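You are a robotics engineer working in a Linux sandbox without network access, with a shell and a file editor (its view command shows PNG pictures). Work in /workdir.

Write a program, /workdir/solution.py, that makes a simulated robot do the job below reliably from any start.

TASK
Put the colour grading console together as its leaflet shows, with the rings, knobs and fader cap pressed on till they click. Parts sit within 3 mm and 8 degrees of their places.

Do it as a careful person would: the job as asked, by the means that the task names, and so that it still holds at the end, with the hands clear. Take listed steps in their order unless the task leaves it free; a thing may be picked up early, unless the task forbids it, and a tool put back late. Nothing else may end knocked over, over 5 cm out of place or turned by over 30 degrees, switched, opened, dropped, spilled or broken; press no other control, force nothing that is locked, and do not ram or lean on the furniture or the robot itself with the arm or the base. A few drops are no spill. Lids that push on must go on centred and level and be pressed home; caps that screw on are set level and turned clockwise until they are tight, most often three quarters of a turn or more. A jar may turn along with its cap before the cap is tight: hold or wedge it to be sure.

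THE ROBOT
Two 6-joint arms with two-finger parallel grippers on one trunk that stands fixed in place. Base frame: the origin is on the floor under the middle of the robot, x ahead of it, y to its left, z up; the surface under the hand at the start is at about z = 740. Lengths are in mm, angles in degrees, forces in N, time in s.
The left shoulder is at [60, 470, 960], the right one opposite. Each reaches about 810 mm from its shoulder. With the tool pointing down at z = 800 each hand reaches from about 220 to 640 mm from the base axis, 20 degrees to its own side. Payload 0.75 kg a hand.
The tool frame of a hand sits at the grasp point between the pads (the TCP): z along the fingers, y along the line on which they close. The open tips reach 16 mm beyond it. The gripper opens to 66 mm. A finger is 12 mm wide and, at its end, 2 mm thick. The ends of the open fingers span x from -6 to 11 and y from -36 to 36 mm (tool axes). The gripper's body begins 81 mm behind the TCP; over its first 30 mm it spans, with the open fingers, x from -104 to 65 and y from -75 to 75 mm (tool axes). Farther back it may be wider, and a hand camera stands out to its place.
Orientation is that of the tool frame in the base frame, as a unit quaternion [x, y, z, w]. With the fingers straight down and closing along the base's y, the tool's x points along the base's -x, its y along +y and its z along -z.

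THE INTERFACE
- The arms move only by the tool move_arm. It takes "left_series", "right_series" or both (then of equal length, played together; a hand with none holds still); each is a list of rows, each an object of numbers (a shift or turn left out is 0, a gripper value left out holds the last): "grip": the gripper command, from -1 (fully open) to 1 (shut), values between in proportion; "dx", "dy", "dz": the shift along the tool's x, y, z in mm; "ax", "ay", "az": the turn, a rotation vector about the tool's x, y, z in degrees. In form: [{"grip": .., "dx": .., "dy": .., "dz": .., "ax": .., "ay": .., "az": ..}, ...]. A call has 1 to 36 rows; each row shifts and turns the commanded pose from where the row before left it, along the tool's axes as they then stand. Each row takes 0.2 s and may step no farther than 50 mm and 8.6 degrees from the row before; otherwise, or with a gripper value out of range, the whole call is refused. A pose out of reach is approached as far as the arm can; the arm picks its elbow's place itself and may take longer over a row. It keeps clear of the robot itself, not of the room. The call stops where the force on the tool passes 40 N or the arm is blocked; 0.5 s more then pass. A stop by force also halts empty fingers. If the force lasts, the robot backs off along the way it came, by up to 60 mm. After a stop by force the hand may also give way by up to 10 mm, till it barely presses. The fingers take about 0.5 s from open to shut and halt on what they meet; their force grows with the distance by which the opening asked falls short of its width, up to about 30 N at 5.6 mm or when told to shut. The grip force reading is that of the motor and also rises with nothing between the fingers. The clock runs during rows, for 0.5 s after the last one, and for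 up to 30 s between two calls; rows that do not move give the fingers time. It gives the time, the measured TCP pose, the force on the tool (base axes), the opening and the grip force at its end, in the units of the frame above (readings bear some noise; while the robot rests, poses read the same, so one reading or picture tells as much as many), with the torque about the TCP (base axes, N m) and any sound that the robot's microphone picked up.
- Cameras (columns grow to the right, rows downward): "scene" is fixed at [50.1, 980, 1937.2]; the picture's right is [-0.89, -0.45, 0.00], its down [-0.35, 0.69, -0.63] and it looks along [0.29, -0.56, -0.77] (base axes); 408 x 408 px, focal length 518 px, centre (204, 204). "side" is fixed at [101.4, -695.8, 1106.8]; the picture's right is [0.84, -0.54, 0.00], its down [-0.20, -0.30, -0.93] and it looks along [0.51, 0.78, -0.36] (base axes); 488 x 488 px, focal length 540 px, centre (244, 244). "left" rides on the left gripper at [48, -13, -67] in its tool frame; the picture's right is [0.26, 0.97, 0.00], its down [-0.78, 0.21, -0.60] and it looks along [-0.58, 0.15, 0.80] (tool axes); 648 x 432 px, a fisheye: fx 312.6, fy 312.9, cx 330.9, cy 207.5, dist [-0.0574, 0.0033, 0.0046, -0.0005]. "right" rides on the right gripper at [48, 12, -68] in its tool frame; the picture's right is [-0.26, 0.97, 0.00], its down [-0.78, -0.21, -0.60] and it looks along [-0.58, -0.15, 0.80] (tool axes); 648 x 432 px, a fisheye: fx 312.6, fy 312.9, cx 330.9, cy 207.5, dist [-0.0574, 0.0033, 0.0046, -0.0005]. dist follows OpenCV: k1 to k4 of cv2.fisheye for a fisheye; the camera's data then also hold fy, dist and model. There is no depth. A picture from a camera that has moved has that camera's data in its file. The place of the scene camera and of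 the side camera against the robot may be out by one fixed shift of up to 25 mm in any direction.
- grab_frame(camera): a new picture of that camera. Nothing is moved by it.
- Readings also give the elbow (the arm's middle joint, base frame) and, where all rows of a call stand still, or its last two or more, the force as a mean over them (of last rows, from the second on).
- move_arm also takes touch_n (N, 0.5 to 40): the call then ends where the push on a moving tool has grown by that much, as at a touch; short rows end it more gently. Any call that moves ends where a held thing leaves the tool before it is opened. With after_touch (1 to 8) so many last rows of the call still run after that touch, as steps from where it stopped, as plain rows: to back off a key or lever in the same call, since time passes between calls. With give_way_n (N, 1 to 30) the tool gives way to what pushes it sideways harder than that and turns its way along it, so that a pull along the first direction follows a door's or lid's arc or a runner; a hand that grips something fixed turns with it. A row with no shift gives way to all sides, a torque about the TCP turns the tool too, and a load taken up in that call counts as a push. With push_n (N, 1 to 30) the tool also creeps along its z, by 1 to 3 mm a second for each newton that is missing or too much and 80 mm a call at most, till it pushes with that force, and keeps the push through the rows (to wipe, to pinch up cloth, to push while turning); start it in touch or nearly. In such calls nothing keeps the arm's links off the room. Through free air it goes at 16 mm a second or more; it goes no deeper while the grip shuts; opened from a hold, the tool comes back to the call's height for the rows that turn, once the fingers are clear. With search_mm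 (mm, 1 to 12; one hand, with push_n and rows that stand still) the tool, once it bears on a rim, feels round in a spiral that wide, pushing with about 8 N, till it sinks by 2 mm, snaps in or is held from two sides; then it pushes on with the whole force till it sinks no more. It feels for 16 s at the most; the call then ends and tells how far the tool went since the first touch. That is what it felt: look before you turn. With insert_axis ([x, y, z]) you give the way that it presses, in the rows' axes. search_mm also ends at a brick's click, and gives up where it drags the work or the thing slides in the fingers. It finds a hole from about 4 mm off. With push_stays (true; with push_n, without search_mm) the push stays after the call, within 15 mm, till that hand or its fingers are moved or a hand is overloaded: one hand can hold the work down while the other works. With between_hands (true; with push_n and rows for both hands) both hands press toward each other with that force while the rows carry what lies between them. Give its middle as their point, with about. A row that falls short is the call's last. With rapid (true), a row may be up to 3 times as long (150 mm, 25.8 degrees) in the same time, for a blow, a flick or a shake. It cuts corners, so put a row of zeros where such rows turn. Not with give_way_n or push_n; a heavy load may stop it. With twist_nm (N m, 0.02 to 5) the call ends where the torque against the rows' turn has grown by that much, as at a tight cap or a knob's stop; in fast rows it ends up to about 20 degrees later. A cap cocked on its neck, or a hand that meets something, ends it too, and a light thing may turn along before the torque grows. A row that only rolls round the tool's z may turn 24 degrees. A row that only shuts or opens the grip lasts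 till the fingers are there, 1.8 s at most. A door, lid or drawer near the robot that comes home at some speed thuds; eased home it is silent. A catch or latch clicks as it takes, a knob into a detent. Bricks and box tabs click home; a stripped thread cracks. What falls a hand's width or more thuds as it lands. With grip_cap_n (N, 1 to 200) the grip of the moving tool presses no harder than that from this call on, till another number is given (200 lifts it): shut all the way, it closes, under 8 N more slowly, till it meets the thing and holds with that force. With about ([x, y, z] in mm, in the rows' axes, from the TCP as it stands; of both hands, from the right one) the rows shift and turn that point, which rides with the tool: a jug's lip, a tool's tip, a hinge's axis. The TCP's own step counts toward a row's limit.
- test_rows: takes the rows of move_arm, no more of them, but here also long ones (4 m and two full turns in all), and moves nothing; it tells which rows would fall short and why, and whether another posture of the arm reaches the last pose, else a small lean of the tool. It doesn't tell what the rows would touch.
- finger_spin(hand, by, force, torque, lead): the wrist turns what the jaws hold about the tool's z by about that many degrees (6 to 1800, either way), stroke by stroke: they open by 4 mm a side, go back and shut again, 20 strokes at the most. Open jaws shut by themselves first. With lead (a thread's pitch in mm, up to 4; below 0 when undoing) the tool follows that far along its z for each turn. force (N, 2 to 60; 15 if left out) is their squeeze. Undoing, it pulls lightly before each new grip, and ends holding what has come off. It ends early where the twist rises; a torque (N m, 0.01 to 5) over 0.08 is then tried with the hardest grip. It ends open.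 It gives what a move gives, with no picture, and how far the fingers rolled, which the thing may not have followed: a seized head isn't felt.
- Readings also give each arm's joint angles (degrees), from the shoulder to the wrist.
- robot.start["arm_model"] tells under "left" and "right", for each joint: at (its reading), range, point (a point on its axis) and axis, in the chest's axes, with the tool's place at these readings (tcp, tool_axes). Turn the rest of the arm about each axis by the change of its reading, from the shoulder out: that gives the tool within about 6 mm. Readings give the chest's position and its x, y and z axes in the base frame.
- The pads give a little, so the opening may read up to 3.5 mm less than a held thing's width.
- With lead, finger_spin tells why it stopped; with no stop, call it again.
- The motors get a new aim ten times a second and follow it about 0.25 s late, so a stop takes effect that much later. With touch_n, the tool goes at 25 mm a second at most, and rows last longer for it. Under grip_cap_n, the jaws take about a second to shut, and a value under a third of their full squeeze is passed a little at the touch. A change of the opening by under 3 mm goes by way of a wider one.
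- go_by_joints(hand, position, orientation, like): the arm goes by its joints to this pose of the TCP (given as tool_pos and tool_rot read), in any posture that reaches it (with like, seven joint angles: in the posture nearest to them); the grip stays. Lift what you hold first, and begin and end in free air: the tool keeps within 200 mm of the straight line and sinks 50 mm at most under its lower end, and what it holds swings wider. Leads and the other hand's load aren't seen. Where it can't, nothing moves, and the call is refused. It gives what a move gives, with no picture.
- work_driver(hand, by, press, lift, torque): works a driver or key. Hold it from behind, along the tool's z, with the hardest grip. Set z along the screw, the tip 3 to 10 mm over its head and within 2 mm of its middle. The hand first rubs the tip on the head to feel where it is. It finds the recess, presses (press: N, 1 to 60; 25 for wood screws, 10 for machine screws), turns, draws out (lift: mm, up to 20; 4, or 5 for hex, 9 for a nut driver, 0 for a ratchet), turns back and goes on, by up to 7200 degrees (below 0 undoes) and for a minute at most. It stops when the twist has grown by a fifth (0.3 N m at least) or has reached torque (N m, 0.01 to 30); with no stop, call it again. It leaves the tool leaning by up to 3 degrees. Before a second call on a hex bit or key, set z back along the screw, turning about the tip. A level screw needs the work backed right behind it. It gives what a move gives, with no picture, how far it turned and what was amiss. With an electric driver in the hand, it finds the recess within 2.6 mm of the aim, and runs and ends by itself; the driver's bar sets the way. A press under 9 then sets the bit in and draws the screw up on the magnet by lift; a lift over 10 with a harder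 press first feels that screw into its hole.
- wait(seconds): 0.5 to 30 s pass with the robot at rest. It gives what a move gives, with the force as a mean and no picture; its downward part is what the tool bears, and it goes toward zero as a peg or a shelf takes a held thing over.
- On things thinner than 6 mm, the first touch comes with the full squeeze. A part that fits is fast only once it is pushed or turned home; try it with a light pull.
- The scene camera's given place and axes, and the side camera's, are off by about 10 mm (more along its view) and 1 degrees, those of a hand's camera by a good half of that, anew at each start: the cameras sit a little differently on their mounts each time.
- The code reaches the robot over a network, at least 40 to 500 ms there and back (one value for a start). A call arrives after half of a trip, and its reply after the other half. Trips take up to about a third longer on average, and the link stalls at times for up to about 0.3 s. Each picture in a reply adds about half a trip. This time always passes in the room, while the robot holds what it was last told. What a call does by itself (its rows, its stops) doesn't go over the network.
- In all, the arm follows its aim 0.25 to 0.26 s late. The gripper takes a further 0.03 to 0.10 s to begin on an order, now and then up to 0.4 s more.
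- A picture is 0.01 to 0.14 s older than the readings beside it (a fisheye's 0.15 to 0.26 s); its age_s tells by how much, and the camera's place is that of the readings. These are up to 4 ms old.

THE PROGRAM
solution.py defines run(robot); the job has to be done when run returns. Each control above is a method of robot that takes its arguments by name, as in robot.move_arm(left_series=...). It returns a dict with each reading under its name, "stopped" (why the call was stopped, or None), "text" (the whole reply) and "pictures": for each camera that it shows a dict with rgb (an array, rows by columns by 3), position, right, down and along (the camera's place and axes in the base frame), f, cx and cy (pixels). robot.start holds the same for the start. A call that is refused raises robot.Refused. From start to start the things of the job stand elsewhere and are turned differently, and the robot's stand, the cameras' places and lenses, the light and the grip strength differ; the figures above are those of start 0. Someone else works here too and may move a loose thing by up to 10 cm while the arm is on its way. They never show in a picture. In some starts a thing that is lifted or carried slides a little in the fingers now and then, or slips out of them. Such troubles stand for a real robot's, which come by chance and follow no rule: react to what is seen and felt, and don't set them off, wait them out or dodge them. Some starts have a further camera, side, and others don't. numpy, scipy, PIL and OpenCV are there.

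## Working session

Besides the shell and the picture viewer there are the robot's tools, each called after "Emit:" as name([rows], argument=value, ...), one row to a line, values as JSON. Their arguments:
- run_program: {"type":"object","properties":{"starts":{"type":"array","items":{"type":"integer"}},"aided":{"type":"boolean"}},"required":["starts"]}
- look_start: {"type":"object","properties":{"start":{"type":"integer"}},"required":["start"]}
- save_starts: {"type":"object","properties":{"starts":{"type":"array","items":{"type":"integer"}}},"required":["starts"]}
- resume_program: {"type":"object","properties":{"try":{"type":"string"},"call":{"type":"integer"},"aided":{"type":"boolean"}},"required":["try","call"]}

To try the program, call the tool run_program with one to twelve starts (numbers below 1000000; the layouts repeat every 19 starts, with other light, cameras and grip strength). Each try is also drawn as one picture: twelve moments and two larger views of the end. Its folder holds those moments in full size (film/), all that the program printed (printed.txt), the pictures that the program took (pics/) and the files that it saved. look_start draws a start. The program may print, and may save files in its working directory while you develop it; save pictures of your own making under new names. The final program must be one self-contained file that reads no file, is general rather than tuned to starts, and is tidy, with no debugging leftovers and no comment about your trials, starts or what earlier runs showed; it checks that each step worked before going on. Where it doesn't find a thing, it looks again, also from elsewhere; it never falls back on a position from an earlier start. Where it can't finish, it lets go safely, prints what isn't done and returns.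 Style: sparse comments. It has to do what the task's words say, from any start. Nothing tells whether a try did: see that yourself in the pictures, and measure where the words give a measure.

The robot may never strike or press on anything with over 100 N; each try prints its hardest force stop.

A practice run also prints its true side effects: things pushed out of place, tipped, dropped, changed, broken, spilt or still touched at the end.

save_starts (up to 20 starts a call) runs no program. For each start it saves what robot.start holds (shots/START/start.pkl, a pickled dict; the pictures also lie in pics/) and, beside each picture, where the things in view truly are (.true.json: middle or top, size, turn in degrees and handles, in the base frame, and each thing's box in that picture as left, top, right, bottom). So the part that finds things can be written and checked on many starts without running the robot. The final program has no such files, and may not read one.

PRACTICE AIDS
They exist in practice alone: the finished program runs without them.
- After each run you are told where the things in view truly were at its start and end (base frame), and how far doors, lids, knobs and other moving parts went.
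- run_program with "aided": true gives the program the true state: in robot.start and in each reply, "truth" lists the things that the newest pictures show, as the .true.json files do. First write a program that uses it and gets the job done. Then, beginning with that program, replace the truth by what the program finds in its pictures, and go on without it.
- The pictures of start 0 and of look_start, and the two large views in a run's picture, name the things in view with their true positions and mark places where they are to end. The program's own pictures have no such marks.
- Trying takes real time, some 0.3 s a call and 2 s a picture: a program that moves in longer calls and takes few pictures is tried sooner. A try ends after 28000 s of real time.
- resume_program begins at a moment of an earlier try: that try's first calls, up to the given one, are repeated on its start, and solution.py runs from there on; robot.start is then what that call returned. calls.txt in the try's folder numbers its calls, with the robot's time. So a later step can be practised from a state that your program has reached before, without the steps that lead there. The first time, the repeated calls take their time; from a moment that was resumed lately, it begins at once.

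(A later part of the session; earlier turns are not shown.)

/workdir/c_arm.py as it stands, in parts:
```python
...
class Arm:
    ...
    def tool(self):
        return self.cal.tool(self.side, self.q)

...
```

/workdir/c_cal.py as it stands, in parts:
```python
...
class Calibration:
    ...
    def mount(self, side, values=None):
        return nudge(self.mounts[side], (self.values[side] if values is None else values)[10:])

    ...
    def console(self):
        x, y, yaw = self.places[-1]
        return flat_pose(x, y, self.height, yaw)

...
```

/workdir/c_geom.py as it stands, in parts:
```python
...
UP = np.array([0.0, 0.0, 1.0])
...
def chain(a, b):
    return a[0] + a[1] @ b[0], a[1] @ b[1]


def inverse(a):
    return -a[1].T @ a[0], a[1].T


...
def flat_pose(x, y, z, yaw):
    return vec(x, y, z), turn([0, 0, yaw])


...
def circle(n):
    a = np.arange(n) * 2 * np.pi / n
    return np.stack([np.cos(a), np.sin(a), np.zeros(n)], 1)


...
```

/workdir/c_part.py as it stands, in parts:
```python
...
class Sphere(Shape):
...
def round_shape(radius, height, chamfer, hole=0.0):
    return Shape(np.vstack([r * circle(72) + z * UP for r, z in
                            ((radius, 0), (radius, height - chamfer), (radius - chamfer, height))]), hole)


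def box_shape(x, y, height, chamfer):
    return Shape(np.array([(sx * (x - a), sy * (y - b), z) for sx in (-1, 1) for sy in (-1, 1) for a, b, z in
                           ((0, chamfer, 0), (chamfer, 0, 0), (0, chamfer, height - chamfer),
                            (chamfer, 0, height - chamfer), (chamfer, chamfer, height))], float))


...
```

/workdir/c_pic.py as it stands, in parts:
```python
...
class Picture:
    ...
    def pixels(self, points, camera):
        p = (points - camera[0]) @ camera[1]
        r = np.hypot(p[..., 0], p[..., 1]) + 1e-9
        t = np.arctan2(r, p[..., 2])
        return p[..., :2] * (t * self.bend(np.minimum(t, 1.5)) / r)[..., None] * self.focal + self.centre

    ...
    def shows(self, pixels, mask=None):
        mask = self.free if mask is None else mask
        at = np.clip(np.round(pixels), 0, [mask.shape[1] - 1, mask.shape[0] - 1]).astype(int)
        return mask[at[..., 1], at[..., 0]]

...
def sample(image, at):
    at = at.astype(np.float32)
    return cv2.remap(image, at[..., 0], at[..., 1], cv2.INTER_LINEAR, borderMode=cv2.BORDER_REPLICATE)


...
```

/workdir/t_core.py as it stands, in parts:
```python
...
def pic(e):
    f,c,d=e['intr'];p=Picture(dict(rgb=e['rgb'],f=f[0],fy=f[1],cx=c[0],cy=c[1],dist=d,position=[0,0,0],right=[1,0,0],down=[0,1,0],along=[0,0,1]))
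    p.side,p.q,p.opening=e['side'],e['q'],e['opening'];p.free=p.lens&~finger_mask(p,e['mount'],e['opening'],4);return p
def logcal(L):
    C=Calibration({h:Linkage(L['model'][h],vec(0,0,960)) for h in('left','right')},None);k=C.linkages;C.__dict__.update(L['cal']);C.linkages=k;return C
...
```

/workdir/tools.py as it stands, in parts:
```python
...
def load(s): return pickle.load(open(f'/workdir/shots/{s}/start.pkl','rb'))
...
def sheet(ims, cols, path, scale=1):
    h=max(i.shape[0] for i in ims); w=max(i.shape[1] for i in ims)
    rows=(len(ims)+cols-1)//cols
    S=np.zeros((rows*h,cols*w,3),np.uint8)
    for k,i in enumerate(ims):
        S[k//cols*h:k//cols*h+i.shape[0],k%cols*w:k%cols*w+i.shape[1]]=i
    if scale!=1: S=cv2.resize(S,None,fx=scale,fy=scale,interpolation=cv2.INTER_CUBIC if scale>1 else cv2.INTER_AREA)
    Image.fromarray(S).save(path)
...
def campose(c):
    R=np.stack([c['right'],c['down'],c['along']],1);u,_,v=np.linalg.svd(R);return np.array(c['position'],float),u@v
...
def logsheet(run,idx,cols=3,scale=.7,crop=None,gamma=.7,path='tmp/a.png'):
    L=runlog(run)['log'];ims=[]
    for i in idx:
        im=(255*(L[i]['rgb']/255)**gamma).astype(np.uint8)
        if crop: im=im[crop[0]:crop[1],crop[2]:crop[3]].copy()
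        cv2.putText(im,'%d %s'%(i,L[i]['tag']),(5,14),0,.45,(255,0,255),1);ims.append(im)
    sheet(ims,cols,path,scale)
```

```bash
cd /workdir; cat dev.py e6.py e7.py t_core.py tools.py
```

```text
# ---- development helpers
import sys,pickle,time
from PIL import Image
sys.stdout=open('out.txt','w',buffering=1)
np.set_printoptions(suppress=True,linewidth=170,precision=2,legacy='1.25')
LOG=[];TRUTH={};TAG=['']
_look=Arm.look
def look(self):
    p=_look(self)
    LOG.append(dict(side=p.side,q=p.q,opening=p.opening,tag=TAG[0],rgb=p.rgb.astype(np.uint8),intr=(p.focal,p.centre,p.dist),camera=self.camera(p),mount=self.cal.mount(p.side),console=self.cal.console() if self.cal.places else None,truth=self.reply.get('truth'),time=self.reply['time']))
    return p
Arm.look=look
def show(arm,tag='',pose=None):
    r=arm.reply;t=arm.tool()
    print(tag,'t%.1f'%r['time'],arm.side[0],t[0],'' if pose is None else gap(pose,t),'F',arm.force,'op',arm.opening,r[arm.side+'_finger_force'],r['stopped'] or '',[l for l in r['text'].split('\n') if not l.startswith(('left','right','chest','time'))] or '')
def save(cell):
    pickle.dump(dict(log=LOG,cal=cell.cal.__dict__|dict(linkages=None),model=cell.robot.start.get('arm_model'),truth=cell.robot.start.get('truth')),open('log.pkl','wb'))
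def things(cell,name):
    T=cell.robot.start['truth'];c=[t for t in T if 'console' in t['name']][0];d=cell.cal.console()[0]-vec(*c['centre'][:2],772)
    return sorted([(vec(*t['centre'])+d,t['yaw']) for t in T if t['name'].startswith(name)],key=lambda t:t[0][0])
def begin(robot):
    cell=Cell(robot)
    cell.arms['left'].go([cell.arms['left'].joints_for(cell.arms['left'].pose((390,490,980),0,150))])
    for side in('right','left'):
        cell.calibrate(cell.arms[side]);cell.arms[side].park()
    return cell

KNOB=round_shape(11,19,1.2);RING=round_shape(28.55,18,2.1,19.2);CAP=box_shape(17,8,19,1);BALL=Sphere(19.7)
def dpick(cell,arm,name,tilt,swing=0,at=None,k=0):
    shape=KNOB if 'trim' in name else RING if 'track ' in name+' ' or 'ring' in name else CAP if 'yellow' in name else BALL
    p,yaw=things(cell,name)[k] if at is None else at;z=cell.cal.height-32+(25 if shape is BALL else 0) if at is None else p[2];part=flat_pose(p[0],p[1],z,yaw);TAG[0]=name
    def grasp():
        pose=arm.pose(part[0],tilt,swing)
        if shape is CAP: pose=(pose[0],turn([0,0,wrap(2*(yaw_of(part[1])+swing-yaw_of(pose[1][:,1:])-90))/2])@pose[1])
        tip=part[0]+UP*(-6 if shape is BALL else 4)
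        return tip-pose[1]@vec(3,0,17)-(pose[1][:,2]*[1,1,0])/-pose[1][2,2]*(-6 if shape is BALL else -7),pose[1]
    g=grasp();arm.travel((g[0]+35*UP,g[1]),opening=66 if shape in(RING,BALL) or swing==90 else 40);P=arm.look()
    part,share,vis=fit_shape(P,arm.camera(P),shape,part,vec(.05,.05,3,30,30,.1),(14,10,7,4,2,2));print(name,part[0],share,vis)
    g=grasp();arm.line((g[0]+22*UP,g[1]));arm.sink(g[0],(10,4,0));show(arm,'down',g)
    held=chain(inverse(arm.tool()),part);arm.grip(0);show(arm,'grip',g)
    arm.line((g[0]+35*UP,g[1]));P=arm.look();h0=held
    held=(held[0]-[0,chain(held,(shape.middle,np.eye(3)))[0][1],0],held[1])
    held,share,vis=fit_shape(P,cell.cal.mount(arm.side),shape,held,vec(1,1,4,4,4,4),(4,3,2,2));print('held',h0[0],gap(h0,held),share,vis);LOG[-1]['held']=held
    return shape,held
def dhover(cell,arm,shape,held,spot,up,yaw=None):
    R=arm.tool()[1];now=chain(arm.tool(),held);t=cell.on_console(spot)
    a=arm.linkage.bearing(t)-arm.linkage.bearing(now[0]) if yaw is None else wrap(2*(yaw-yaw_of(now[1])))/2
    Rp=turn([0,0,yaw_of(now[1])+a])
    def at(offset): return chain((cell.on_console(spot)+offset,Rp),inverse(held))
    arm.travel(at(UP*(up+20)));TAG[0]='hover';P=arm.look()
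    def hidden(points,eye):
        c=chain(inverse(cell.cal.console()),chain(arm.tool(),held));m=chain(c,(shape.middle,np.eye(3)))[0]
        return np.linalg.norm(np.cross(unit(points-eye),m-eye),axis=1)<np.hypot(shape.radius,shape.height/2)+1
    r=cell.sight_console(arm,P,hidden);print('hover',r and (r[0],r[1].hits,r[1].share),cell.cal.places[-1])
    return at
def dpush(arm,pose,newtons,tag):
    d=arm.droop.copy();goal=arm.joints_for(pose,arm.q)-arm.droop+arm.way*arm.SLACK;goal[1]+=np.degrees(newtons*np.hypot(*(pose[0]-arm.linkage.shoulder)[:2])/250e3)
    arm.play([goal],5);show(arm,tag,pose)
def dleave(arm,opening):
    t=arm.tool();dpush(arm,t,0,'ease');arm.grip(opening);t=arm.tool();arm.line((t[0]+40*UP,t[1]));TAG[0]='left';arm.look()

def dsearch(arm,at,top,off,push=14):
    g=at(UP*top+off);arm.line((g[0]+14*UP,g[1]));arm.sink(g[0],(8,3));show(arm,'above',at(UP*top))
    arm.send([{}]*2,push_n=push,search_mm=5,insert_axis=(arm.tool()[1].T@-UP).tolist());show(arm,'search',at(UP*0))
def dgo(arm,opening):
    arm.grip(opening);show(arm,'open');arm.relax();t=arm.tool();arm.line((t[0]+40*UP,t[1]));TAG[0]='left';arm.look()
def dball(cell,arm,held,k):
    at=dhover(cell,arm,BALL,held,SOCKETS[k],30);g=at(UP*11);arm.sink(g[0],(20,8,1));show(arm,'ball',g);dgo(arm,50)
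def run(robot):
    cell=begin(robot);L,R=cell.arms['left'],cell.arms['right']
    try:
        _,held=dpick(cell,L,'trackball',15);dball(cell,L,held,0);L.park()
        _,held=dpick(cell,R,'trackball',18,at=(cell.on_console(SOCKETS[0]+11*UP),0));dball(cell,R,held,1)
        shape,held=dpick(cell,R,'grey trackball ring',5);at=dhover(cell,R,shape,held,SOCKETS[1],25);dsearch(R,at,8,vec(0,2,0));dgo(R,66);R.park()
        for colour,tilt,off in(('red',25,(0,0,0)),('green',30,(2,2,0)),('blue',43,(-2,1.5,0))):
            shape,held=dpick(cell,L,colour+' trim',tilt);at=dhover(cell,L,shape,held,SHAFTS[colour],14)
            dsearch(L,at,14,vec(*off));dgo(L,40)
        shape,held=dpick(cell,L,'yellow',28);now=chain(L.tool(),held);spot=flat_pose(330,0,cell.cal.height-32,yaw_of(now[1])-25);g=chain(spot,inverse(held))
        L.travel((g[0]+30*UP,g[1]));L.sink(g[0],(12,3,-2));show(L,'relay',g);dgo(L,40);L.park()
        shape,held=dpick(cell,R,'yellow',8,at=(spot[0],yaw_of(spot[1])))
        at=dhover(cell,R,shape,held,FADER,14,yaw_of(cell.cal.console()[1]));print(R.q);dsearch(R,at,14,vec(1,1,0));dgo(R,40);R.park()
    finally: save(cell)
def run(robot):
    cell=begin(robot)
    try:
      for arm in cell.arms.values():
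        s=-1 if arm.side=='left' else 1;TAG[0]='survey'
        for r,b in((330,32),(500,28),(420,58),(560,48)):
            arm.travel(arm.pose(arm.linkage.shoulder+turn([0,0,s*b])@vec(r,0,-30),33));arm.look()
        arm.park()
    finally: save(cell)
exec(''.join(open('/workdir/'+f).read() for f in open('/workdir/parts.txt').read().split()))
from tools import runlog,load,sheet,logsheet
import pickle,time
np.set_printoptions(suppress=True,linewidth=170,precision=2,legacy='1.25')
def pic(e):
    f,c,d=e['intr'];p=Picture(dict(rgb=e['rgb'],f=f[0],fy=f[1],cx=c[0],cy=c[1],dist=d,position=[0,0,0],right=[1,0,0],down=[0,1,0],along=[0,0,1]))
    p.side,p.q,p.opening=e['side'],e['q'],e['opening'];p.free=p.lens&~finger_mask(p,e['mount'],e['opening'],4);return p
def logcal(L):
    C=Calibration({h:Linkage(L['model'][h],vec(0,0,960)) for h in('left','right')},None);k=C.linkages;C.__dict__.update(L['cal']);C.linkages=k;return C
def draw(P,cam,shape,pose,size=260,pad=25):
    c=chain(inverse(pose),cam);u=P.pixels(shape.edges(c[0])[0],c);m=(u.min(0)+u.max(0))/2;r=np.ptp(u,axis=0).max()/2+pad;s=size/2/r
    im=cv2.warpAffine(P.rgb.astype(np.uint8),np.array([[s,0,size/2-s*m[0]],[0,s,size/2-s*m[1]]]),(size,size),flags=cv2.INTER_CUBIC)
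    for a,k in zip((u-m)*s+size/2,P.shows(u)): cv2.circle(im,tuple(a.round().astype(int).tolist()),1,(255,0,255) if k else (0,255,255),-1)
    return im
import pickle, json, numpy as np, cv2
from PIL import Image
def load(s): return pickle.load(open(f'/workdir/shots/{s}/start.pkl','rb'))
def truth(s):
    import glob
    out={}
    for f in glob.glob(f'/workdir/shots/{s}/pics/*.true.json'):
        for t in json.load(open(f))['things']:
            out[(t['name'],tuple(t['centre']))]=t
    return list(out.values())
def sheet(ims, cols, path, scale=1):
    h=max(i.shape[0] for i in ims); w=max(i.shape[1] for i in ims)
    rows=(len(ims)+cols-1)//cols
    S=np.zeros((rows*h,cols*w,3),np.uint8)
    for k,i in enumerate(ims):
        S[k//cols*h:k//cols*h+i.shape[0],k%cols*w:k%cols*w+i.shape[1]]=i
    if scale!=1: S=cv2.resize(S,None,fx=scale,fy=scale,interpolation=cv2.INTER_CUBIC if scale>1 else cv2.INTER_AREA)
    Image.fromarray(S).save(path)
from scipy.spatial.transform import Rotation as Rot
from scipy.optimize import least_squares
np.set_printoptions(suppress=True,linewidth=170,precision=2)
K=(312.6,312.9,330.9,207.5); D=np.array([-0.0574,0.0033,0.0046,-0.0005])
def proj(P):
    r=np.hypot(P[...,0],P[...,1])+1e-12; t=np.arctan2(r,P[...,2]); t2=t*t
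    s=t*(1+t2*(D[0]+t2*(D[1]+t2*(D[2]+t2*D[3]))))/r
    return np.stack([K[0]*s*P[...,0]+K[2],K[1]*s*P[...,1]+K[3]],-1)
def ray(uv):
    uv=np.asarray(uv,float);x=(uv[...,0]-K[2])/K[0];y=(uv[...,1]-K[3])/K[1];d=np.hypot(x,y)+1e-12;t=d.copy()
    for _ in range(12):
        t2=t*t;t=d/(1+t2*(D[0]+t2*(D[1]+t2*(D[2]+t2*D[3]))))
    return np.stack([np.sin(t)*x/d,np.sin(t)*y/d,np.cos(t)],-1)
def campose(c):
    R=np.stack([c['right'],c['down'],c['along']],1);u,_,v=np.linalg.svd(R);return np.array(c['position'],float),u@v
def runlog(n): 
    import glob
    return pickle.load(open(glob.glob('/workdir/runs/%s*/log.pkl'%n)[0],'rb'))
def conframe(t):
    t=[x for x in t if 'console' in x['name']][0]
    return np.array([t['centre'][0],t['centre'][1],740.]),Rot.from_euler('z',t['yaw'],degrees=True).as_matrix()
def ortho(rgb,p,R,z,x0=-165,x1=165,y0=-100,y1=100,s=3):
    X,Y=np.meshgrid(np.arange(x0,x1,1/s),np.arange(y1,y0,-1/s))
    uv=proj((np.stack([X,Y,np.full_like(X,z)],-1)-p)@R).astype(np.float32)
    return cv2.remap(rgb,uv[...,0],uv[...,1],cv2.INTER_CUBIC)
def logsheet(run,idx,cols=3,scale=.7,crop=None,gamma=.7,path='tmp/a.png'):
    L=runlog(run)['log'];ims=[]
    for i in idx:
        im=(255*(L[i]['rgb']/255)**gamma).astype(np.uint8)
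        if crop: im=im[crop[0]:crop[1],crop[2]:crop[3]].copy()
        cv2.putText(im,'%d %s'%(i,L[i]['tag']),(5,14),0,.45,(255,0,255),1);ims.append(im)
    sheet(ims,cols,path,scale)
```

```bash
cd /workdir; for d in runs/011_*; do echo $d; cut -c1-150 $d/out.txt | awk '{printf "%s | ", $0} END {print ""}' | sed -E 's/([0-9]\.[0-9]{2})[0-9]+/\1/g' | cut -c1-900; done 2>&1 | head -40; ls runs/011_start1
```

```text
runs/011_start1
right fingers [-7.42  3.33  5.49  0.52 -0.44 -0.25] 0.85 | (0.00, 307, 0.82) | (0.23, 285, 0.84) | (1.15, 207, 0.88) | (1.46, 162, 0.83) | (0.35, 247, 0.80) | (0.31, 187, 0.80) | [ 0.    0.22 -0.35  2.36 -2.59  2.71  0.   -0.05  0.04 -0.11 -7.56  3.14  5.37  0.52 -0.45 -0.25] [array([485.84, -79.73, -99.64])] 772.20 | left fingers [-8.67  1.29  7.82 -0.75  0.43  0.13] 0.85 | (0.00, 294, 0.84) | (0.37, 125, 0.93) | (0.27, 271, 0.79) | (0.47, 88, 0.80) | (0.64, 253, 0.87) | (0.53, 192, 0.81) | [-0.48 -0.32 -0.06 -0.79  0.14  5.35  0.03  0.03 -0.   -0.07 -8.79  1.43  7.68 -0.73  0.46  0.14] [array([487.08, -81.23, -99.76])] 772.22 | 
runs/011_start12
right fingers [-0.81 -1.97  2.33 -0.16 -0.56  0.04] 0.87 | (0.01, 322, 0.87) | (0.10, 316, 0.89) | (0.44, 235, 0.91) | (0.92, 163, 0.78) | (0.42, 279, 0.84) | (0.23, 217, 0.84) | [ 0.    0.02  0.21 -2.26 -2.43  1.96 -0.01 -0.   -0.07 -0.06 -0.74 -1.97  2.19 -0.2  -0.63  0.02] [array([ 500.3 , -112.89,  -94.8 ])] 771.23 | left fingers [ 2.48 -4.46 -3.6  -0.05 -0.2  -0.31] 0.84 | (0.07, 292, 0.87) | (0.28, 165, 0.92) | (0.67, 256, 0.81) | (1.90, 101, 0.89) | (0.27, 270, 0.85) | (0.63, 167, 0.82) | [-1.58 -0.28  0.09  3.09  0.43 -4.5  -0.01  0.03 -0.02 -0.01  2.49 -4.57 -3.48 -0.16 -0.25 -0.34] [array([ 491.69, -103.54,  -93.4 ])] 772.66 | 
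runs/011_start15
right fingers [-3.57  3.04 -0.01  0.38 -0.32 -0.68] 0.87 | (0.00, 280, 0.82) | (0.19, 267, 0.82) | (0.65, 241, 0.87) | (0.53, 181, 0.83) | (0.26, 281, 0.88) | (0.62, 195, 0.79) | [ 0.   -0.22  0.15  0.35 -0.18  0.61  0.   -0.01  0.03 -0.16 -3.56  2.97 -0.09  0.36 -0.31 -0.68] [array([501.78, -98.43, -87.38])] 772.25 | left fingers [-3.17 -2.12 -4.82 -0.16  0.03 -0.18] 0.84 | (0.05, 261, 0.86) | (0.17, 162, 0.91) | (0.48, 239, 0.86) | (1.07, 96, 0.89) | (0.25, 245, 0.84) | (0.74, 148, 0.88) | [-0.59 -0.55  0.26  2.8  -1.28 -4.28 -0.01  0.02 -0.07  0.26 -3.01 -2.29 -4.75 -0.27 -0.08 -0.21] [array([ 503.74, -101.99,  -87.52])] 774.05 | 
runs/011_start2
right fingers [10.09 -1.09 -4.09  0.51  0.06  0.35] 0.82 | (0.00, 302, 0.82) | (0.21, 284, 0.84) | (0.28, 287, 0.79) | (0.64, 201, 0.83) | (0.36, 281, 0.81) | (0.35, 226, 0.78) | [-0.   -0.49  0.49  2.26  0.12 -2.75  0.03 -0.03 -0.02 -0.34 10.17 -1.1  -4.21  0.52  0.03  0.34] [array([531.78, -72.58, -91.72])] 771.88 | left fingers [-11.39   6.17  12.53   0.12   0.25  -0.03] 0.84 | (0.02, 256, 0.83) | (0.25, 92, 0.8) | (0.41, 246, 0.78) | (0.68, 71, 0.92) | (0.38, 224, 0.75) | (0.47, 111, 0.84) | [ -0.2   -0.44   0.15   0.97  -0.87   3.3    0.03   0.05  -0.04   0.01 -11.39   6.22  12.46   0.17   0.18  -0.02] [array([537.78, -80.14, -92.47])] 77 | 
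runs/011_start22
right fingers [ 3.88 -1.6  -3.67 -0.02 -0.56 -0.17] 0.74 | (0.00, 262, 0.76) | (0.25, 261, 0.72) | (0.34, 243, 0.67) | (0.77, 168, 0.71) | (0.44, 237, 0.73) | (0.44, 165, 0.67) | [ 0.   -0.45  0.44  0.05 -0.8   2.81  0.02  0.03 -0.01 -0.28  3.53 -1.2  -3.8   0.08 -0.55 -0.12] [array([547.8 , -92.82, -80.61])] 770.99 | left fingers [ 4.19 -2.22 -4.59 -0.5  -0.02  0.03] 0.74 | (0.05, 232, 0.82) | (0.17, 150, 0.83) | (0.41, 219, 0.81) | (1.09, 90, 0.93) | (0.25, 247, 0.79) | (0.61, 148, 0.84) | [ 0.79 -0.07  0.35 -2.3  -1.08  0.    0.02  0.03  0.   -0.01  4.44 -2.47 -4.43 -0.58 -0.14 -0.02] [array([547.23, -91.61, -80.62])] 770.32 | 
runs/011_start29
right fingers [-7.78  1.45  8.26  0.15 -0.01  0.2 ] 0.75 | (0.03, 252, 0.70) | (0.18, 260, 0.74) | (0.25, 199, 0.81) | (0.70, 136, 0.70) | (0.62, 230, 0.73) | (0.70, 171, 0.71) | [-0.    0.33 -0.7  -5.68 -2.14  1.47  0.03 -0.03 -0.09 -0.16 -7.48  1.75  8.13  0.18 -0.13  0.2 ] [array([ 525.27, -121.25,  -97.37])] 772.85 | left fingers [ 3.82 -2.08  3.47  0.36 -0.3   0.06] 0.71 | (0.13, 234, 0.68) | (0.30, 146, 0.76) | (1.34, 230, 0.70) | (1.50, 77, 0.72) | (0.19, 237, 0.71) | (0.57, 142, 0.70) | [-0.98 -0.11 -0.15  1.34  0.3  -2.98  0.    0.01  0.03  0.    4.11 -1.93  3.39  0.46 -0.38  0.12] [array([508.8 , -99.59, -94.84])] 771.25 | 
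runs/011_start37
right fingers [-2.89  0.61 -3.91  0.21  0.33  0.12] 0.75 | (0.00, 253, 0.78) | (0.19, 253, 0.79) | (0.19, 269, 0.74) | (1.04, 163, 0.77) | (0.60, 262, 0.79) | (0.48, 198, 0.77) | [ 0.   -0.41  0.63 -0.02 -1.83 -1.65  0.02  0.   -0.11 -0.23 -2.9   0.9  -4.06  0.28  0.36  0.14] [array([557.05, -89.67, -93.28])] 770.36 | left fingers [-0.96 -2.93 -2.92 -0.04  0.22 -0.33] 0.79 | (0.02, 266, 0.86) | (0.36, 112, 0.8) | (0.49, 224, 0.81) | None | (0.48, 245, 0.80) | (1.49, 113, 0.91) | [ 0.57  0.06 -0.04 -1.33 -1.26 -1.1  -0.01  0.03 -0.01  0.1  -0.72 -2.85 -2.79 -0.03  0.13 -0.32] [array([556.15, -88.74, -93.14])] 771.09 | 
runs/011_start7
right fingers [-5.52 -1.22  2.96  0.29 -0.11  0.11] 0.87 | (0.00, 258, 0.78) | (0.06, 281, 0.83) | (0.22, 280, 0.83) | (0.99, 159, 0.79) | (0.31, 262, 0.80) | (0.64, 199, 0.81) | [-0.    0.01  0.47  2.82 -0.41 -2.76 -0.02 -0.05  0.01 -0.12 -5.32 -1.23  2.84  0.31 -0.17  0.11] [array([ 526.29,  -85.87, -102.89])] 771.38 | left fingers [-2.15  0.01 -0.72 -0.02 -0.08  0.51] 0.83 | (0.08, 289, 0.85) | (0.61, 111, 0.81) | (0.62, 234, 0.77) | None | (0.64, 249, 0.79) | (0.90, 148, 0.88) | [-0.02 -0.67 -0.04  0.38 -0.87  2.38  0.06  0.06 -0.04 -0.13 -2.15  0.27 -0.81  0.05 -0.11  0.52] [array([ 533.74,  -94.96, -103.93])] 771.16 | 
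calls.txt
film
film.png
log.pkl
out.txt
pics
printed.txt
solution.py
```

```bash
cd /workdir; python -c "
from tools import *
logsheet('011_start1',range(12,20),cols=3,scale=.75,gamma=1)
"
```

```text
(no output)
```

View /workdir/tmp/a.png

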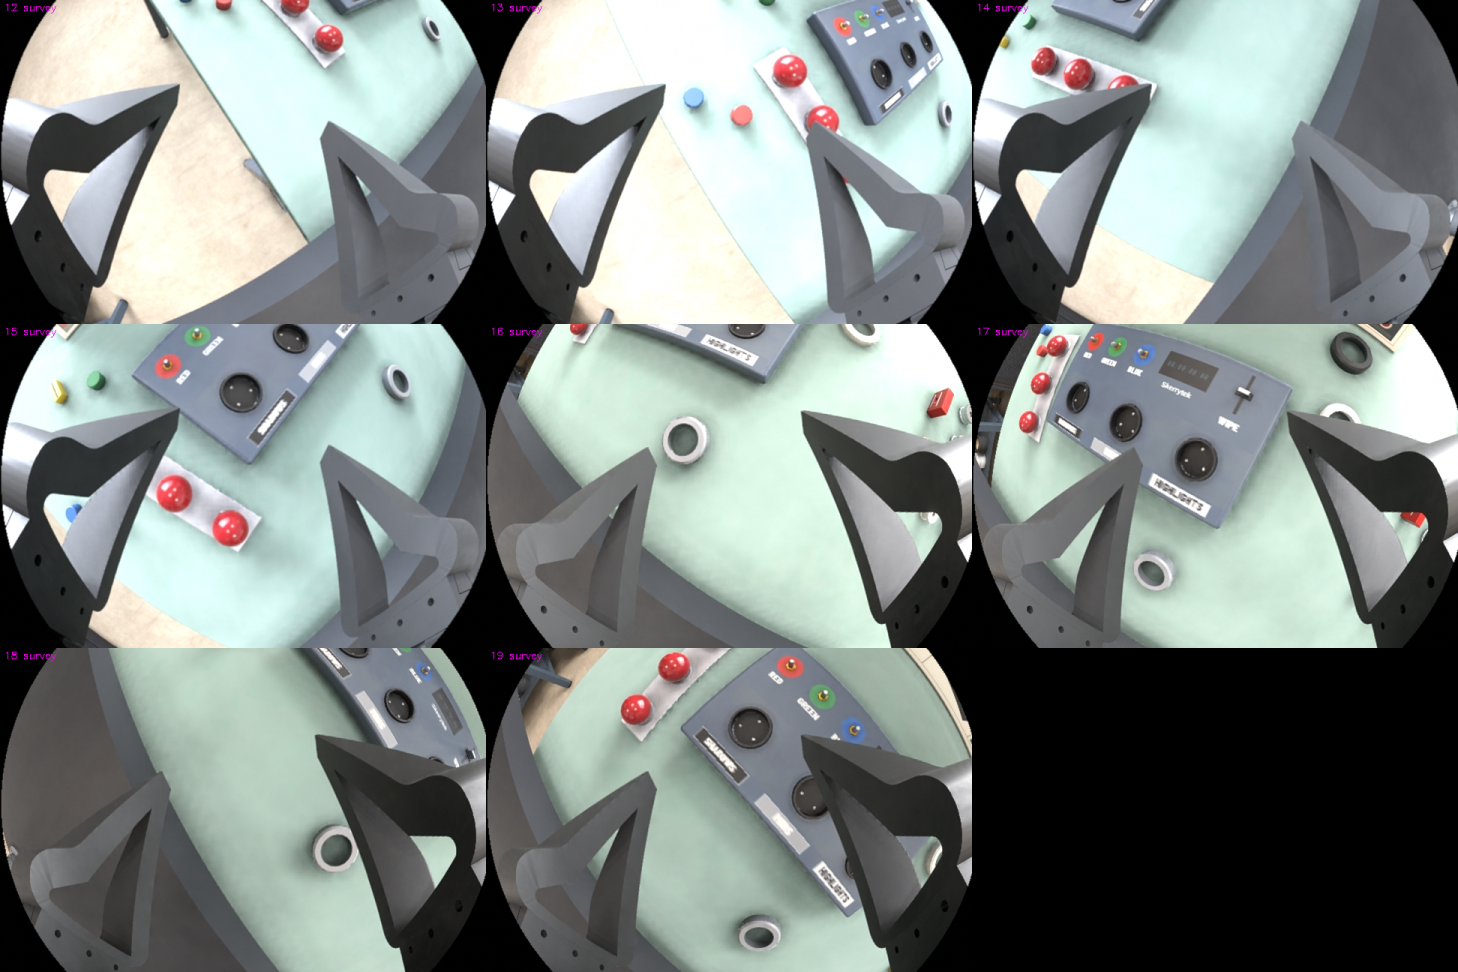

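```bash
cd /workdir; python -c "
from tools import *
ims=[]
for s in (22,29,37,7,12,15):
    L=pickle.load(open('runs/011_start%d/log.pkl'%s,'rb'))['log']
    for i in (13,15,17):
        ims.append(L[i]['rgb'])
sheet(ims,3,'tmp/a.png',.62)
L=pickle.load(open('runs/011_start22/log.pkl','rb'));print(L['truth'])
" | cut -c1-3000
```

```text
[{'name': 'grading console case', 'centre': [547.0, -92.0, 763.0], 'size': [300.0, 170.0, 46.0], 'yaw': -80.0, 'tilt': 0, 'foot_top_z': [740.0, 786.0]}, {'name': 'trackball', 'centre': [437.0, 131.0, 765.0], 'size': [40.0, 40.0, 40.0], 'yaw': -95.0, 'tilt': 0, 'foot_top_z': [745.0, 785.0]}, {'name': 'trackball', 'centre': [506.0, 126.0, 765.0], 'size': [40.0, 40.0, 40.0], 'yaw': -95.0, 'tilt': 0, 'foot_top_z': [745.0, 785.0]}, {'name': 'trackball', 'centre': [576.0, 120.0, 765.0], 'size': [40.0, 40.0, 40.0], 'yaw': -95.0, 'tilt': 0, 'foot_top_z': [745.0, 785.0]}, {'name': 'black trackball ring', 'centre': [621.0, -339.0, 749.0], 'size': [57.0, 57.0, 18.0], 'yaw': 79.0, 'tilt': 0, 'foot_top_z': [740.0, 758.0]}, {'name': 'grey trackball ring', 'centre': [332.0, -269.0, 749.0], 'size': [57.0, 57.0, 18.0], 'yaw': 98.0, 'tilt': 0, 'foot_top_z': [740.0, 758.0]}, {'name': 'white trackball ring', 'centre': [486.0, -343.0, 749.0], 'size': [57.0, 57.0, 18.0], 'yaw': 104.0, 'tilt': 0, 'foot_top_z': [740.0, 758.0]}, {'name': 'red trim knob', 'centre': [643.0, 198.0, 749.0], 'size': [22.0, 22.0, 19.0], 'yaw': 125.0, 'tilt': 0, 'foot_top_z': [740.0, 759.0]}, {'name': 'green trim knob', 'centre': [577.0, 202.0, 749.0], 'size': [22.0, 22.0, 19.0], 'yaw': 77.0, 'tilt': 0, 'foot_top_z': [740.0, 759.0]}, {'name': 'blue trim knob', 'centre': [358.0, 103.0, 749.0], 'size': [22.0, 22.0, 19.0], 'yaw': 94.0, 'tilt': 0, 'foot_top_z': [740.0, 759.0]}, {'name':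 'yellow fader cap', 'centre': [529.0, 232.0, 749.0], 'size': [34.0, 16.0, 19.0], 'yaw': 2.0, 'tilt': 0, 'foot_top_z': [740.0, 759.0]}, {'name': 'brass thumb nut', 'centre': [440.0, -475.0, 747.0], 'size': [25.0, 25.0, 14.0], 'yaw': 90.0, 'tilt': 0, 'foot_top_z': [740.0, 754.0]}, {'name': 'brass thumb nut', 'centre': [500.0, -475.0, 747.0], 'size': [25.0, 25.0, 14.0], 'yaw': 90.0, 'tilt': 0, 'foot_top_z': [740.0, 754.0]}, {'name': 'red film gate', 'centre': [575.0, -468.0, 760.0], 'size': [46.0, 14.0, 40.0], 'yaw': -5.0, 'tilt': 0, 'foot_top_z': [740.0, 780.0]}, {'name': 'white guide roller', 'centre': [433.0, -540.0, 752.0], 'size': [23.0, 24.0, 24.0], 'yaw': -90.0, 'tilt': 0, 'foot_top_z': [740.0, 764.0]}]
```

View /workdir/tmp/a.png

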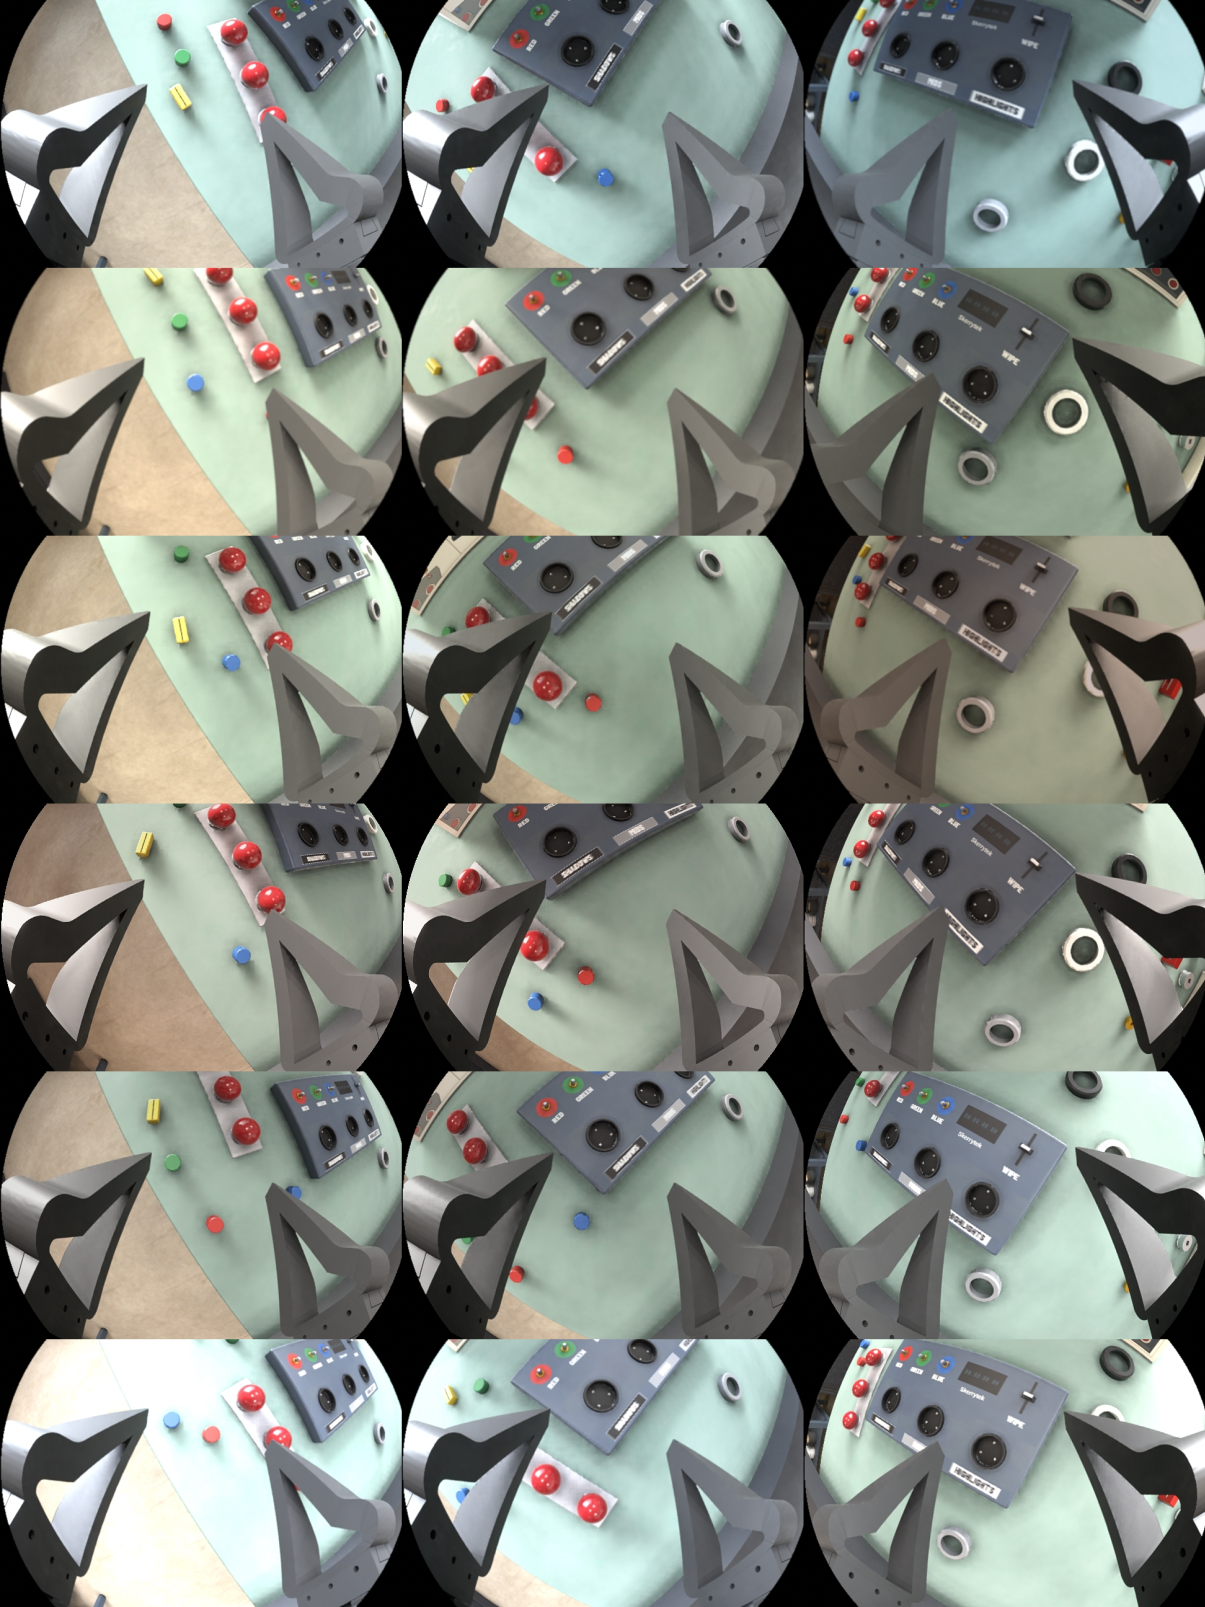

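```bash
cd /workdir; ls runs/010*/film | head -30; python -c "
from tools import *
import glob
ims=[]
for s in (0,1,2,3,4,5):
    d=load(s)
    if 'side' in d['pictures']:
        ims.append(np.asarray(d['pictures']['side']['rgb'])[...,:3]);print(s)
sheet(ims[:2],2,'tmp/a.png',1.4)
"
```

```text
00_0s.png
01_23s.png
02_50s.png
03_68s.png
04_86s.png
05_108s.png
06_129s.png
07_162s.png
08_190s.png
09_228s.png
10_284s.png
11_322s.png
0
1
2
3
4
5
```

View /workdir/tmp/a.png

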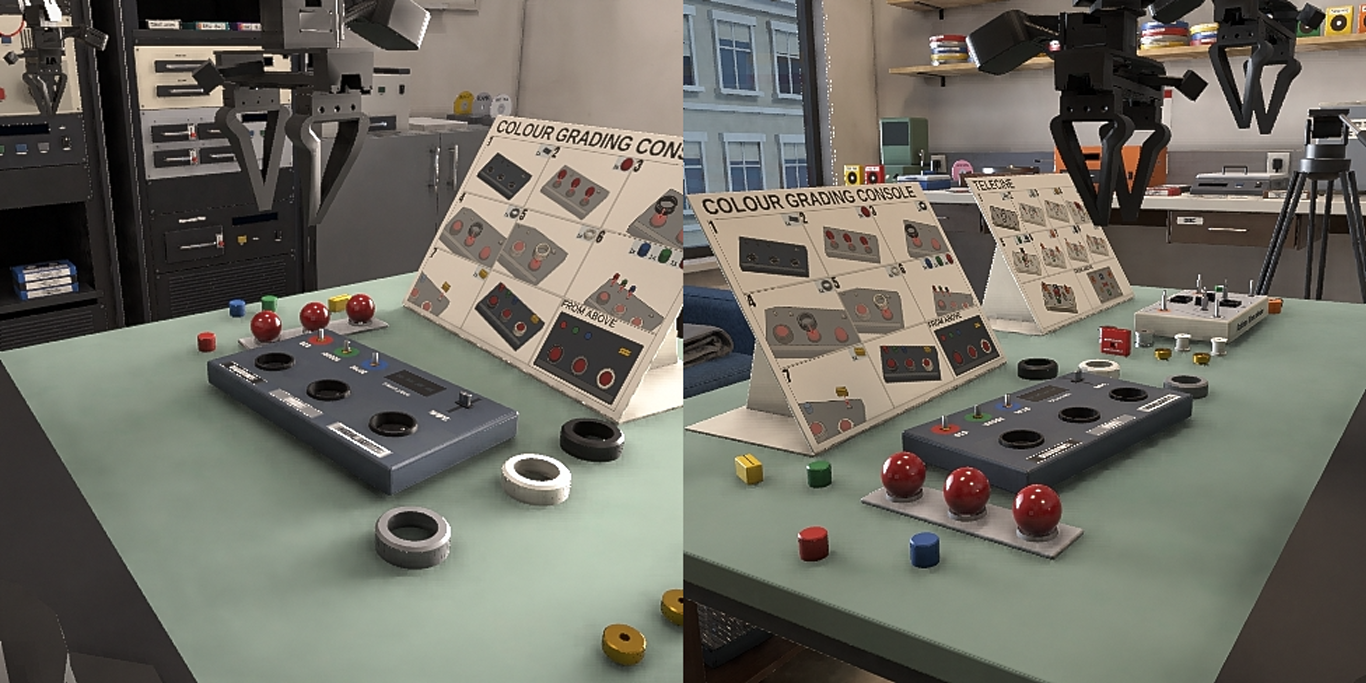

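```bash
cd /workdir; cat > t_g.py <<'E'
from tools import *
rows=[]
for s in range(19):
    d=load(s)
    if 'side' not in d['pictures']: continue
    c=d['pictures']['side'];p,R=campose(c)
    for h in('left','right'):
        t=np.array(d[h+'_tool_pos']);T=Rot.from_quat(d[h+'_tool_rot']).as_matrix()
        def px(P):
            q=(t+np.asarray(P,float)@T.T-p)@R;return q[...,:2]/q[...,2:]*c['f']+[c['cx'],c['cy']]
        u=px([[0,0,0],[-110,0,-150]]);v=(t-p)@T;v/=np.linalg.norm(v)
        if (u>0).all() and (u<487).all(): rows.append((abs(v[1])/np.linalg.norm(t-p)**.5,s,h,v))
rows.sort(key=lambda r:-r[0]);ims=[]
for _,s,h,v in rows[:3]:
    d=load(s);c=d['pictures']['side'];p,R=campose(c);t=np.array(d[h+'_tool_pos']);T=Rot.from_quat(d[h+'_tool_rot']).as_matrix();print(s,h,v)
    X,Z=np.meshgrid(np.arange(100,-160,-.6),np.arange(-220,40,.6));q=(t+np.stack([X,0*X,Z],-1)@T.T-p)@R;u=(q[...,:2]/q[...,2:]*c['f']+[c['cx'],c['cy']]).astype(np.float32)
    im=cv2.remap((255*(np.asarray(c['rgb'])[...,:3]/255)**.6).astype(np.uint8),u[...,0],u[...,1],cv2.INTER_CUBIC)
    for x in range(-150,100,50):
        for z in range(-200,40,50): cv2.circle(im,(int((100-x)/.6),int((z+220)/.6)),2,(255,0,255) if x or z else (255,255,0),-1)
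    ims.append(im)
sheet(ims,3,'tmp/a.png')
E
python t_g.py
```

```text
11 right [-0.13  0.92  0.37]
1 left [-0.4  -0.91  0.06]
2 left [-0.31 -0.9   0.31]
```

View /workdir/tmp/a.png

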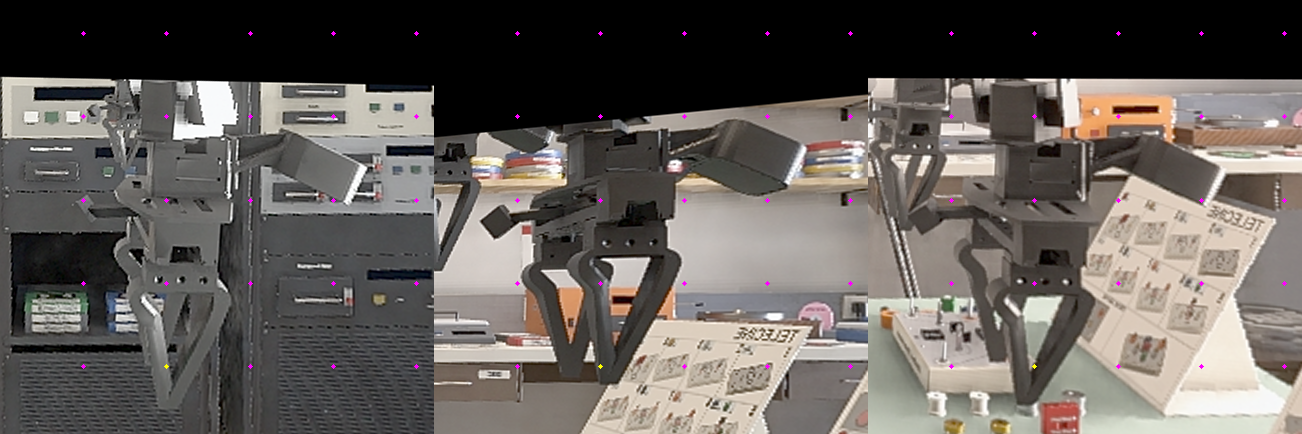

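```bash
cd /workdir
cat > t_d.py <<'E'
from t_core import *
import glob
KNOB=round_shape(11,19,1.2);RING=round_shape(28.55,18,2.1,19.2);CAP=box_shape(17,8,19,1);BALL=Sphere(19.7)
def scenes(pat='runs/011_*'):
    for d in sorted(glob.glob(pat)):
        L=pickle.load(open(d+'/log.pkl','rb'));C=logcal(L);T=L['truth'];c=[t for t in T if 'console' in t['name']][0]
        M=chain(C.console(),inverse(flat_pose(*c['centre'][:2],772,c['yaw'])))
        things=[(t['name'],chain(M,flat_pose(*t['centre'][:2],765 if t['name']=='trackball' else 740,t['yaw']))) for t in T if 'track' in t['name'] or 'trim' in t['name'] or 'yellow' in t['name']]
        for i,e in enumerate(L['log']):
            e['mount']=C.mount(e['side']);P=pic(e);yield d,i,e,P,chain(C.tool(e['side'],e['q']),e['mount']),things,C
if __name__=='__main__':
  S={}
  for d,i,e,P,cam,things,C in scenes():
    f=P.lens&~P.free;f=cv2.erode(f.astype(np.uint8),np.ones((13,13),np.uint8))>0;v=P.rgb[f];v=v[(v.min(1)>40)&(v.max(1)<235)]
    lg=np.log(v+8);cast=np.median(lg-lg.mean(1,keepdims=True),0)
    if i in(0,9): print(d[-7:],e['side'],cast)
    for n,(p,R) in things:
        pts=p+(circle(12)*[8,8,0] if n=='trackball' else circle(12)*23+18*UP if 'ring' in n else (circle(12)*[10,5,0])@R.T+19*UP if 'yel' in n else circle(12)*5+19*UP)
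        at=P.pixels(pts,cam);o=P.pixels(p*[1,1,0]+circle(12)*(45 if 'ring' in n else 28)+740*UP,cam)
        if P.shows(at).all() and np.linalg.norm(p-cam[0])<380:
            c=np.median(sample(P.rgb,at[None])[0],0);t=np.median(sample(P.rgb,o[None])[0],0);l=np.log(c+8)-cast;lt=np.log(t+8)-cast
            S.setdefault(n,[]).append([l[0]-l[1],l[1]-l[2],l.mean(),l.mean()-lt.mean()])
            if 'knob' in n: S.setdefault('table',[]).append([lt[0]-lt[1],lt[1]-lt[2],lt.mean(),0])
  for n,v in S.items(): print(n,len(v),*[np.percentile(np.array(v)[:,k],[0,3,50,97,100]) for k in range(4)])
E
python t_d.py
```

```text
_start1 right [ 0.04 -0.   -0.04]
_start1 left [ 0.01 -0.01 -0.02]
start12 right [ 0.    0.   -0.01]
start12 left [ 0.01  0.   -0.01]
start15 right [-0.    0.   -0.01]
start15 left [-0.04 -0.    0.04]
_start2 right [ 0.1 -0.  -0.1]
_start2 left [ 0.14 -0.01 -0.13]
start22 right [-0.07  0.01  0.06]
start22 left [-0.03  0.    0.03]
start29 right [ 0.04  0.02 -0.06]
start29 left [ 0.04  0.01 -0.06]
start37 right [ 0.11 -0.01 -0.1 ]
start37 left [ 0.03  0.02 -0.05]
_start7 right [ 0.04 -0.   -0.03]
_start7 left [ 0.04 -0.01 -0.04]
trackball 159 [0.75 0.81 0.96 1.17 1.22] [-0.07 -0.05 -0.01  0.04  0.06] [3.96 4.09 4.45 4.85 4.94] [-0.98 -0.88 -0.48 -0.21 -0.16]
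black trackball ring 12 [0.   0.   0.02 0.1  0.11] [-0.02 -0.02  0.01  0.09  0.1 ] [3.97 3.98 4.4  4.88 5.01] [-0.86 -0.85 -0.68 -0.32 -0.19]
white trackball ring 20 [-0.14 -0.12 -0.02  0.04  0.07] [-0.09 -0.08  0.    0.04  0.06] [5.27 5.29 5.55 5.57 5.57] [0.19 0.2  0.35 0.64 0.68]
grey trackball ring 49 [-0.01 -0.01  0.01  0.04  0.05] [-0.04 -0.03 -0.02  0.02  0.04] [4.91 4.92 5.2  5.45 5.46] [0.02 0.03 0.1  0.24 0.25]
blue trim knob 58 [-0.51 -0.51 -0.41 -0.25 -0.19] [-0.5  -0.49 -0.45 -0.31 -0.12] [4.48 4.61 4.83 5.18 5.38] [-0.4  -0.4  -0.26 -0.16 -0.09]
table 126 [-0.17 -0.15 -0.12  0.03  0.15] [-0.11 -0.05  0.06  0.12  0.13] [4.66 4.79 5.1  5.5  5.57] [0. 0. 0. 0. 0.]
red trim knob 48 [0.55 0.71 0.97 1.07 1.09] [0.03 0.03 0.07 0.14 0.15] [4.29 4.32 4.68 5.1  5.22] [-0.51 -0.49 -0.4  -0.28 -0.24]
green trim knob 20 [-0.61 -0.6  -0.52 -0.33 -0.32] [0.22 0.24 0.38 0.42 0.43] [4.68 4.68 4.89 5.28 5.35] [-0.41 -0.4  -0.32 -0.13 -0.08]
yellow fader cap 18 [-0.08 -0.08  0.02  0.1   0.13] [0.13 0.26 0.51 0.93 0.95] [4.87 4.91 5.33 5.49 5.54] [-0.16 -0.08  0.07  0.15  0.15]
```

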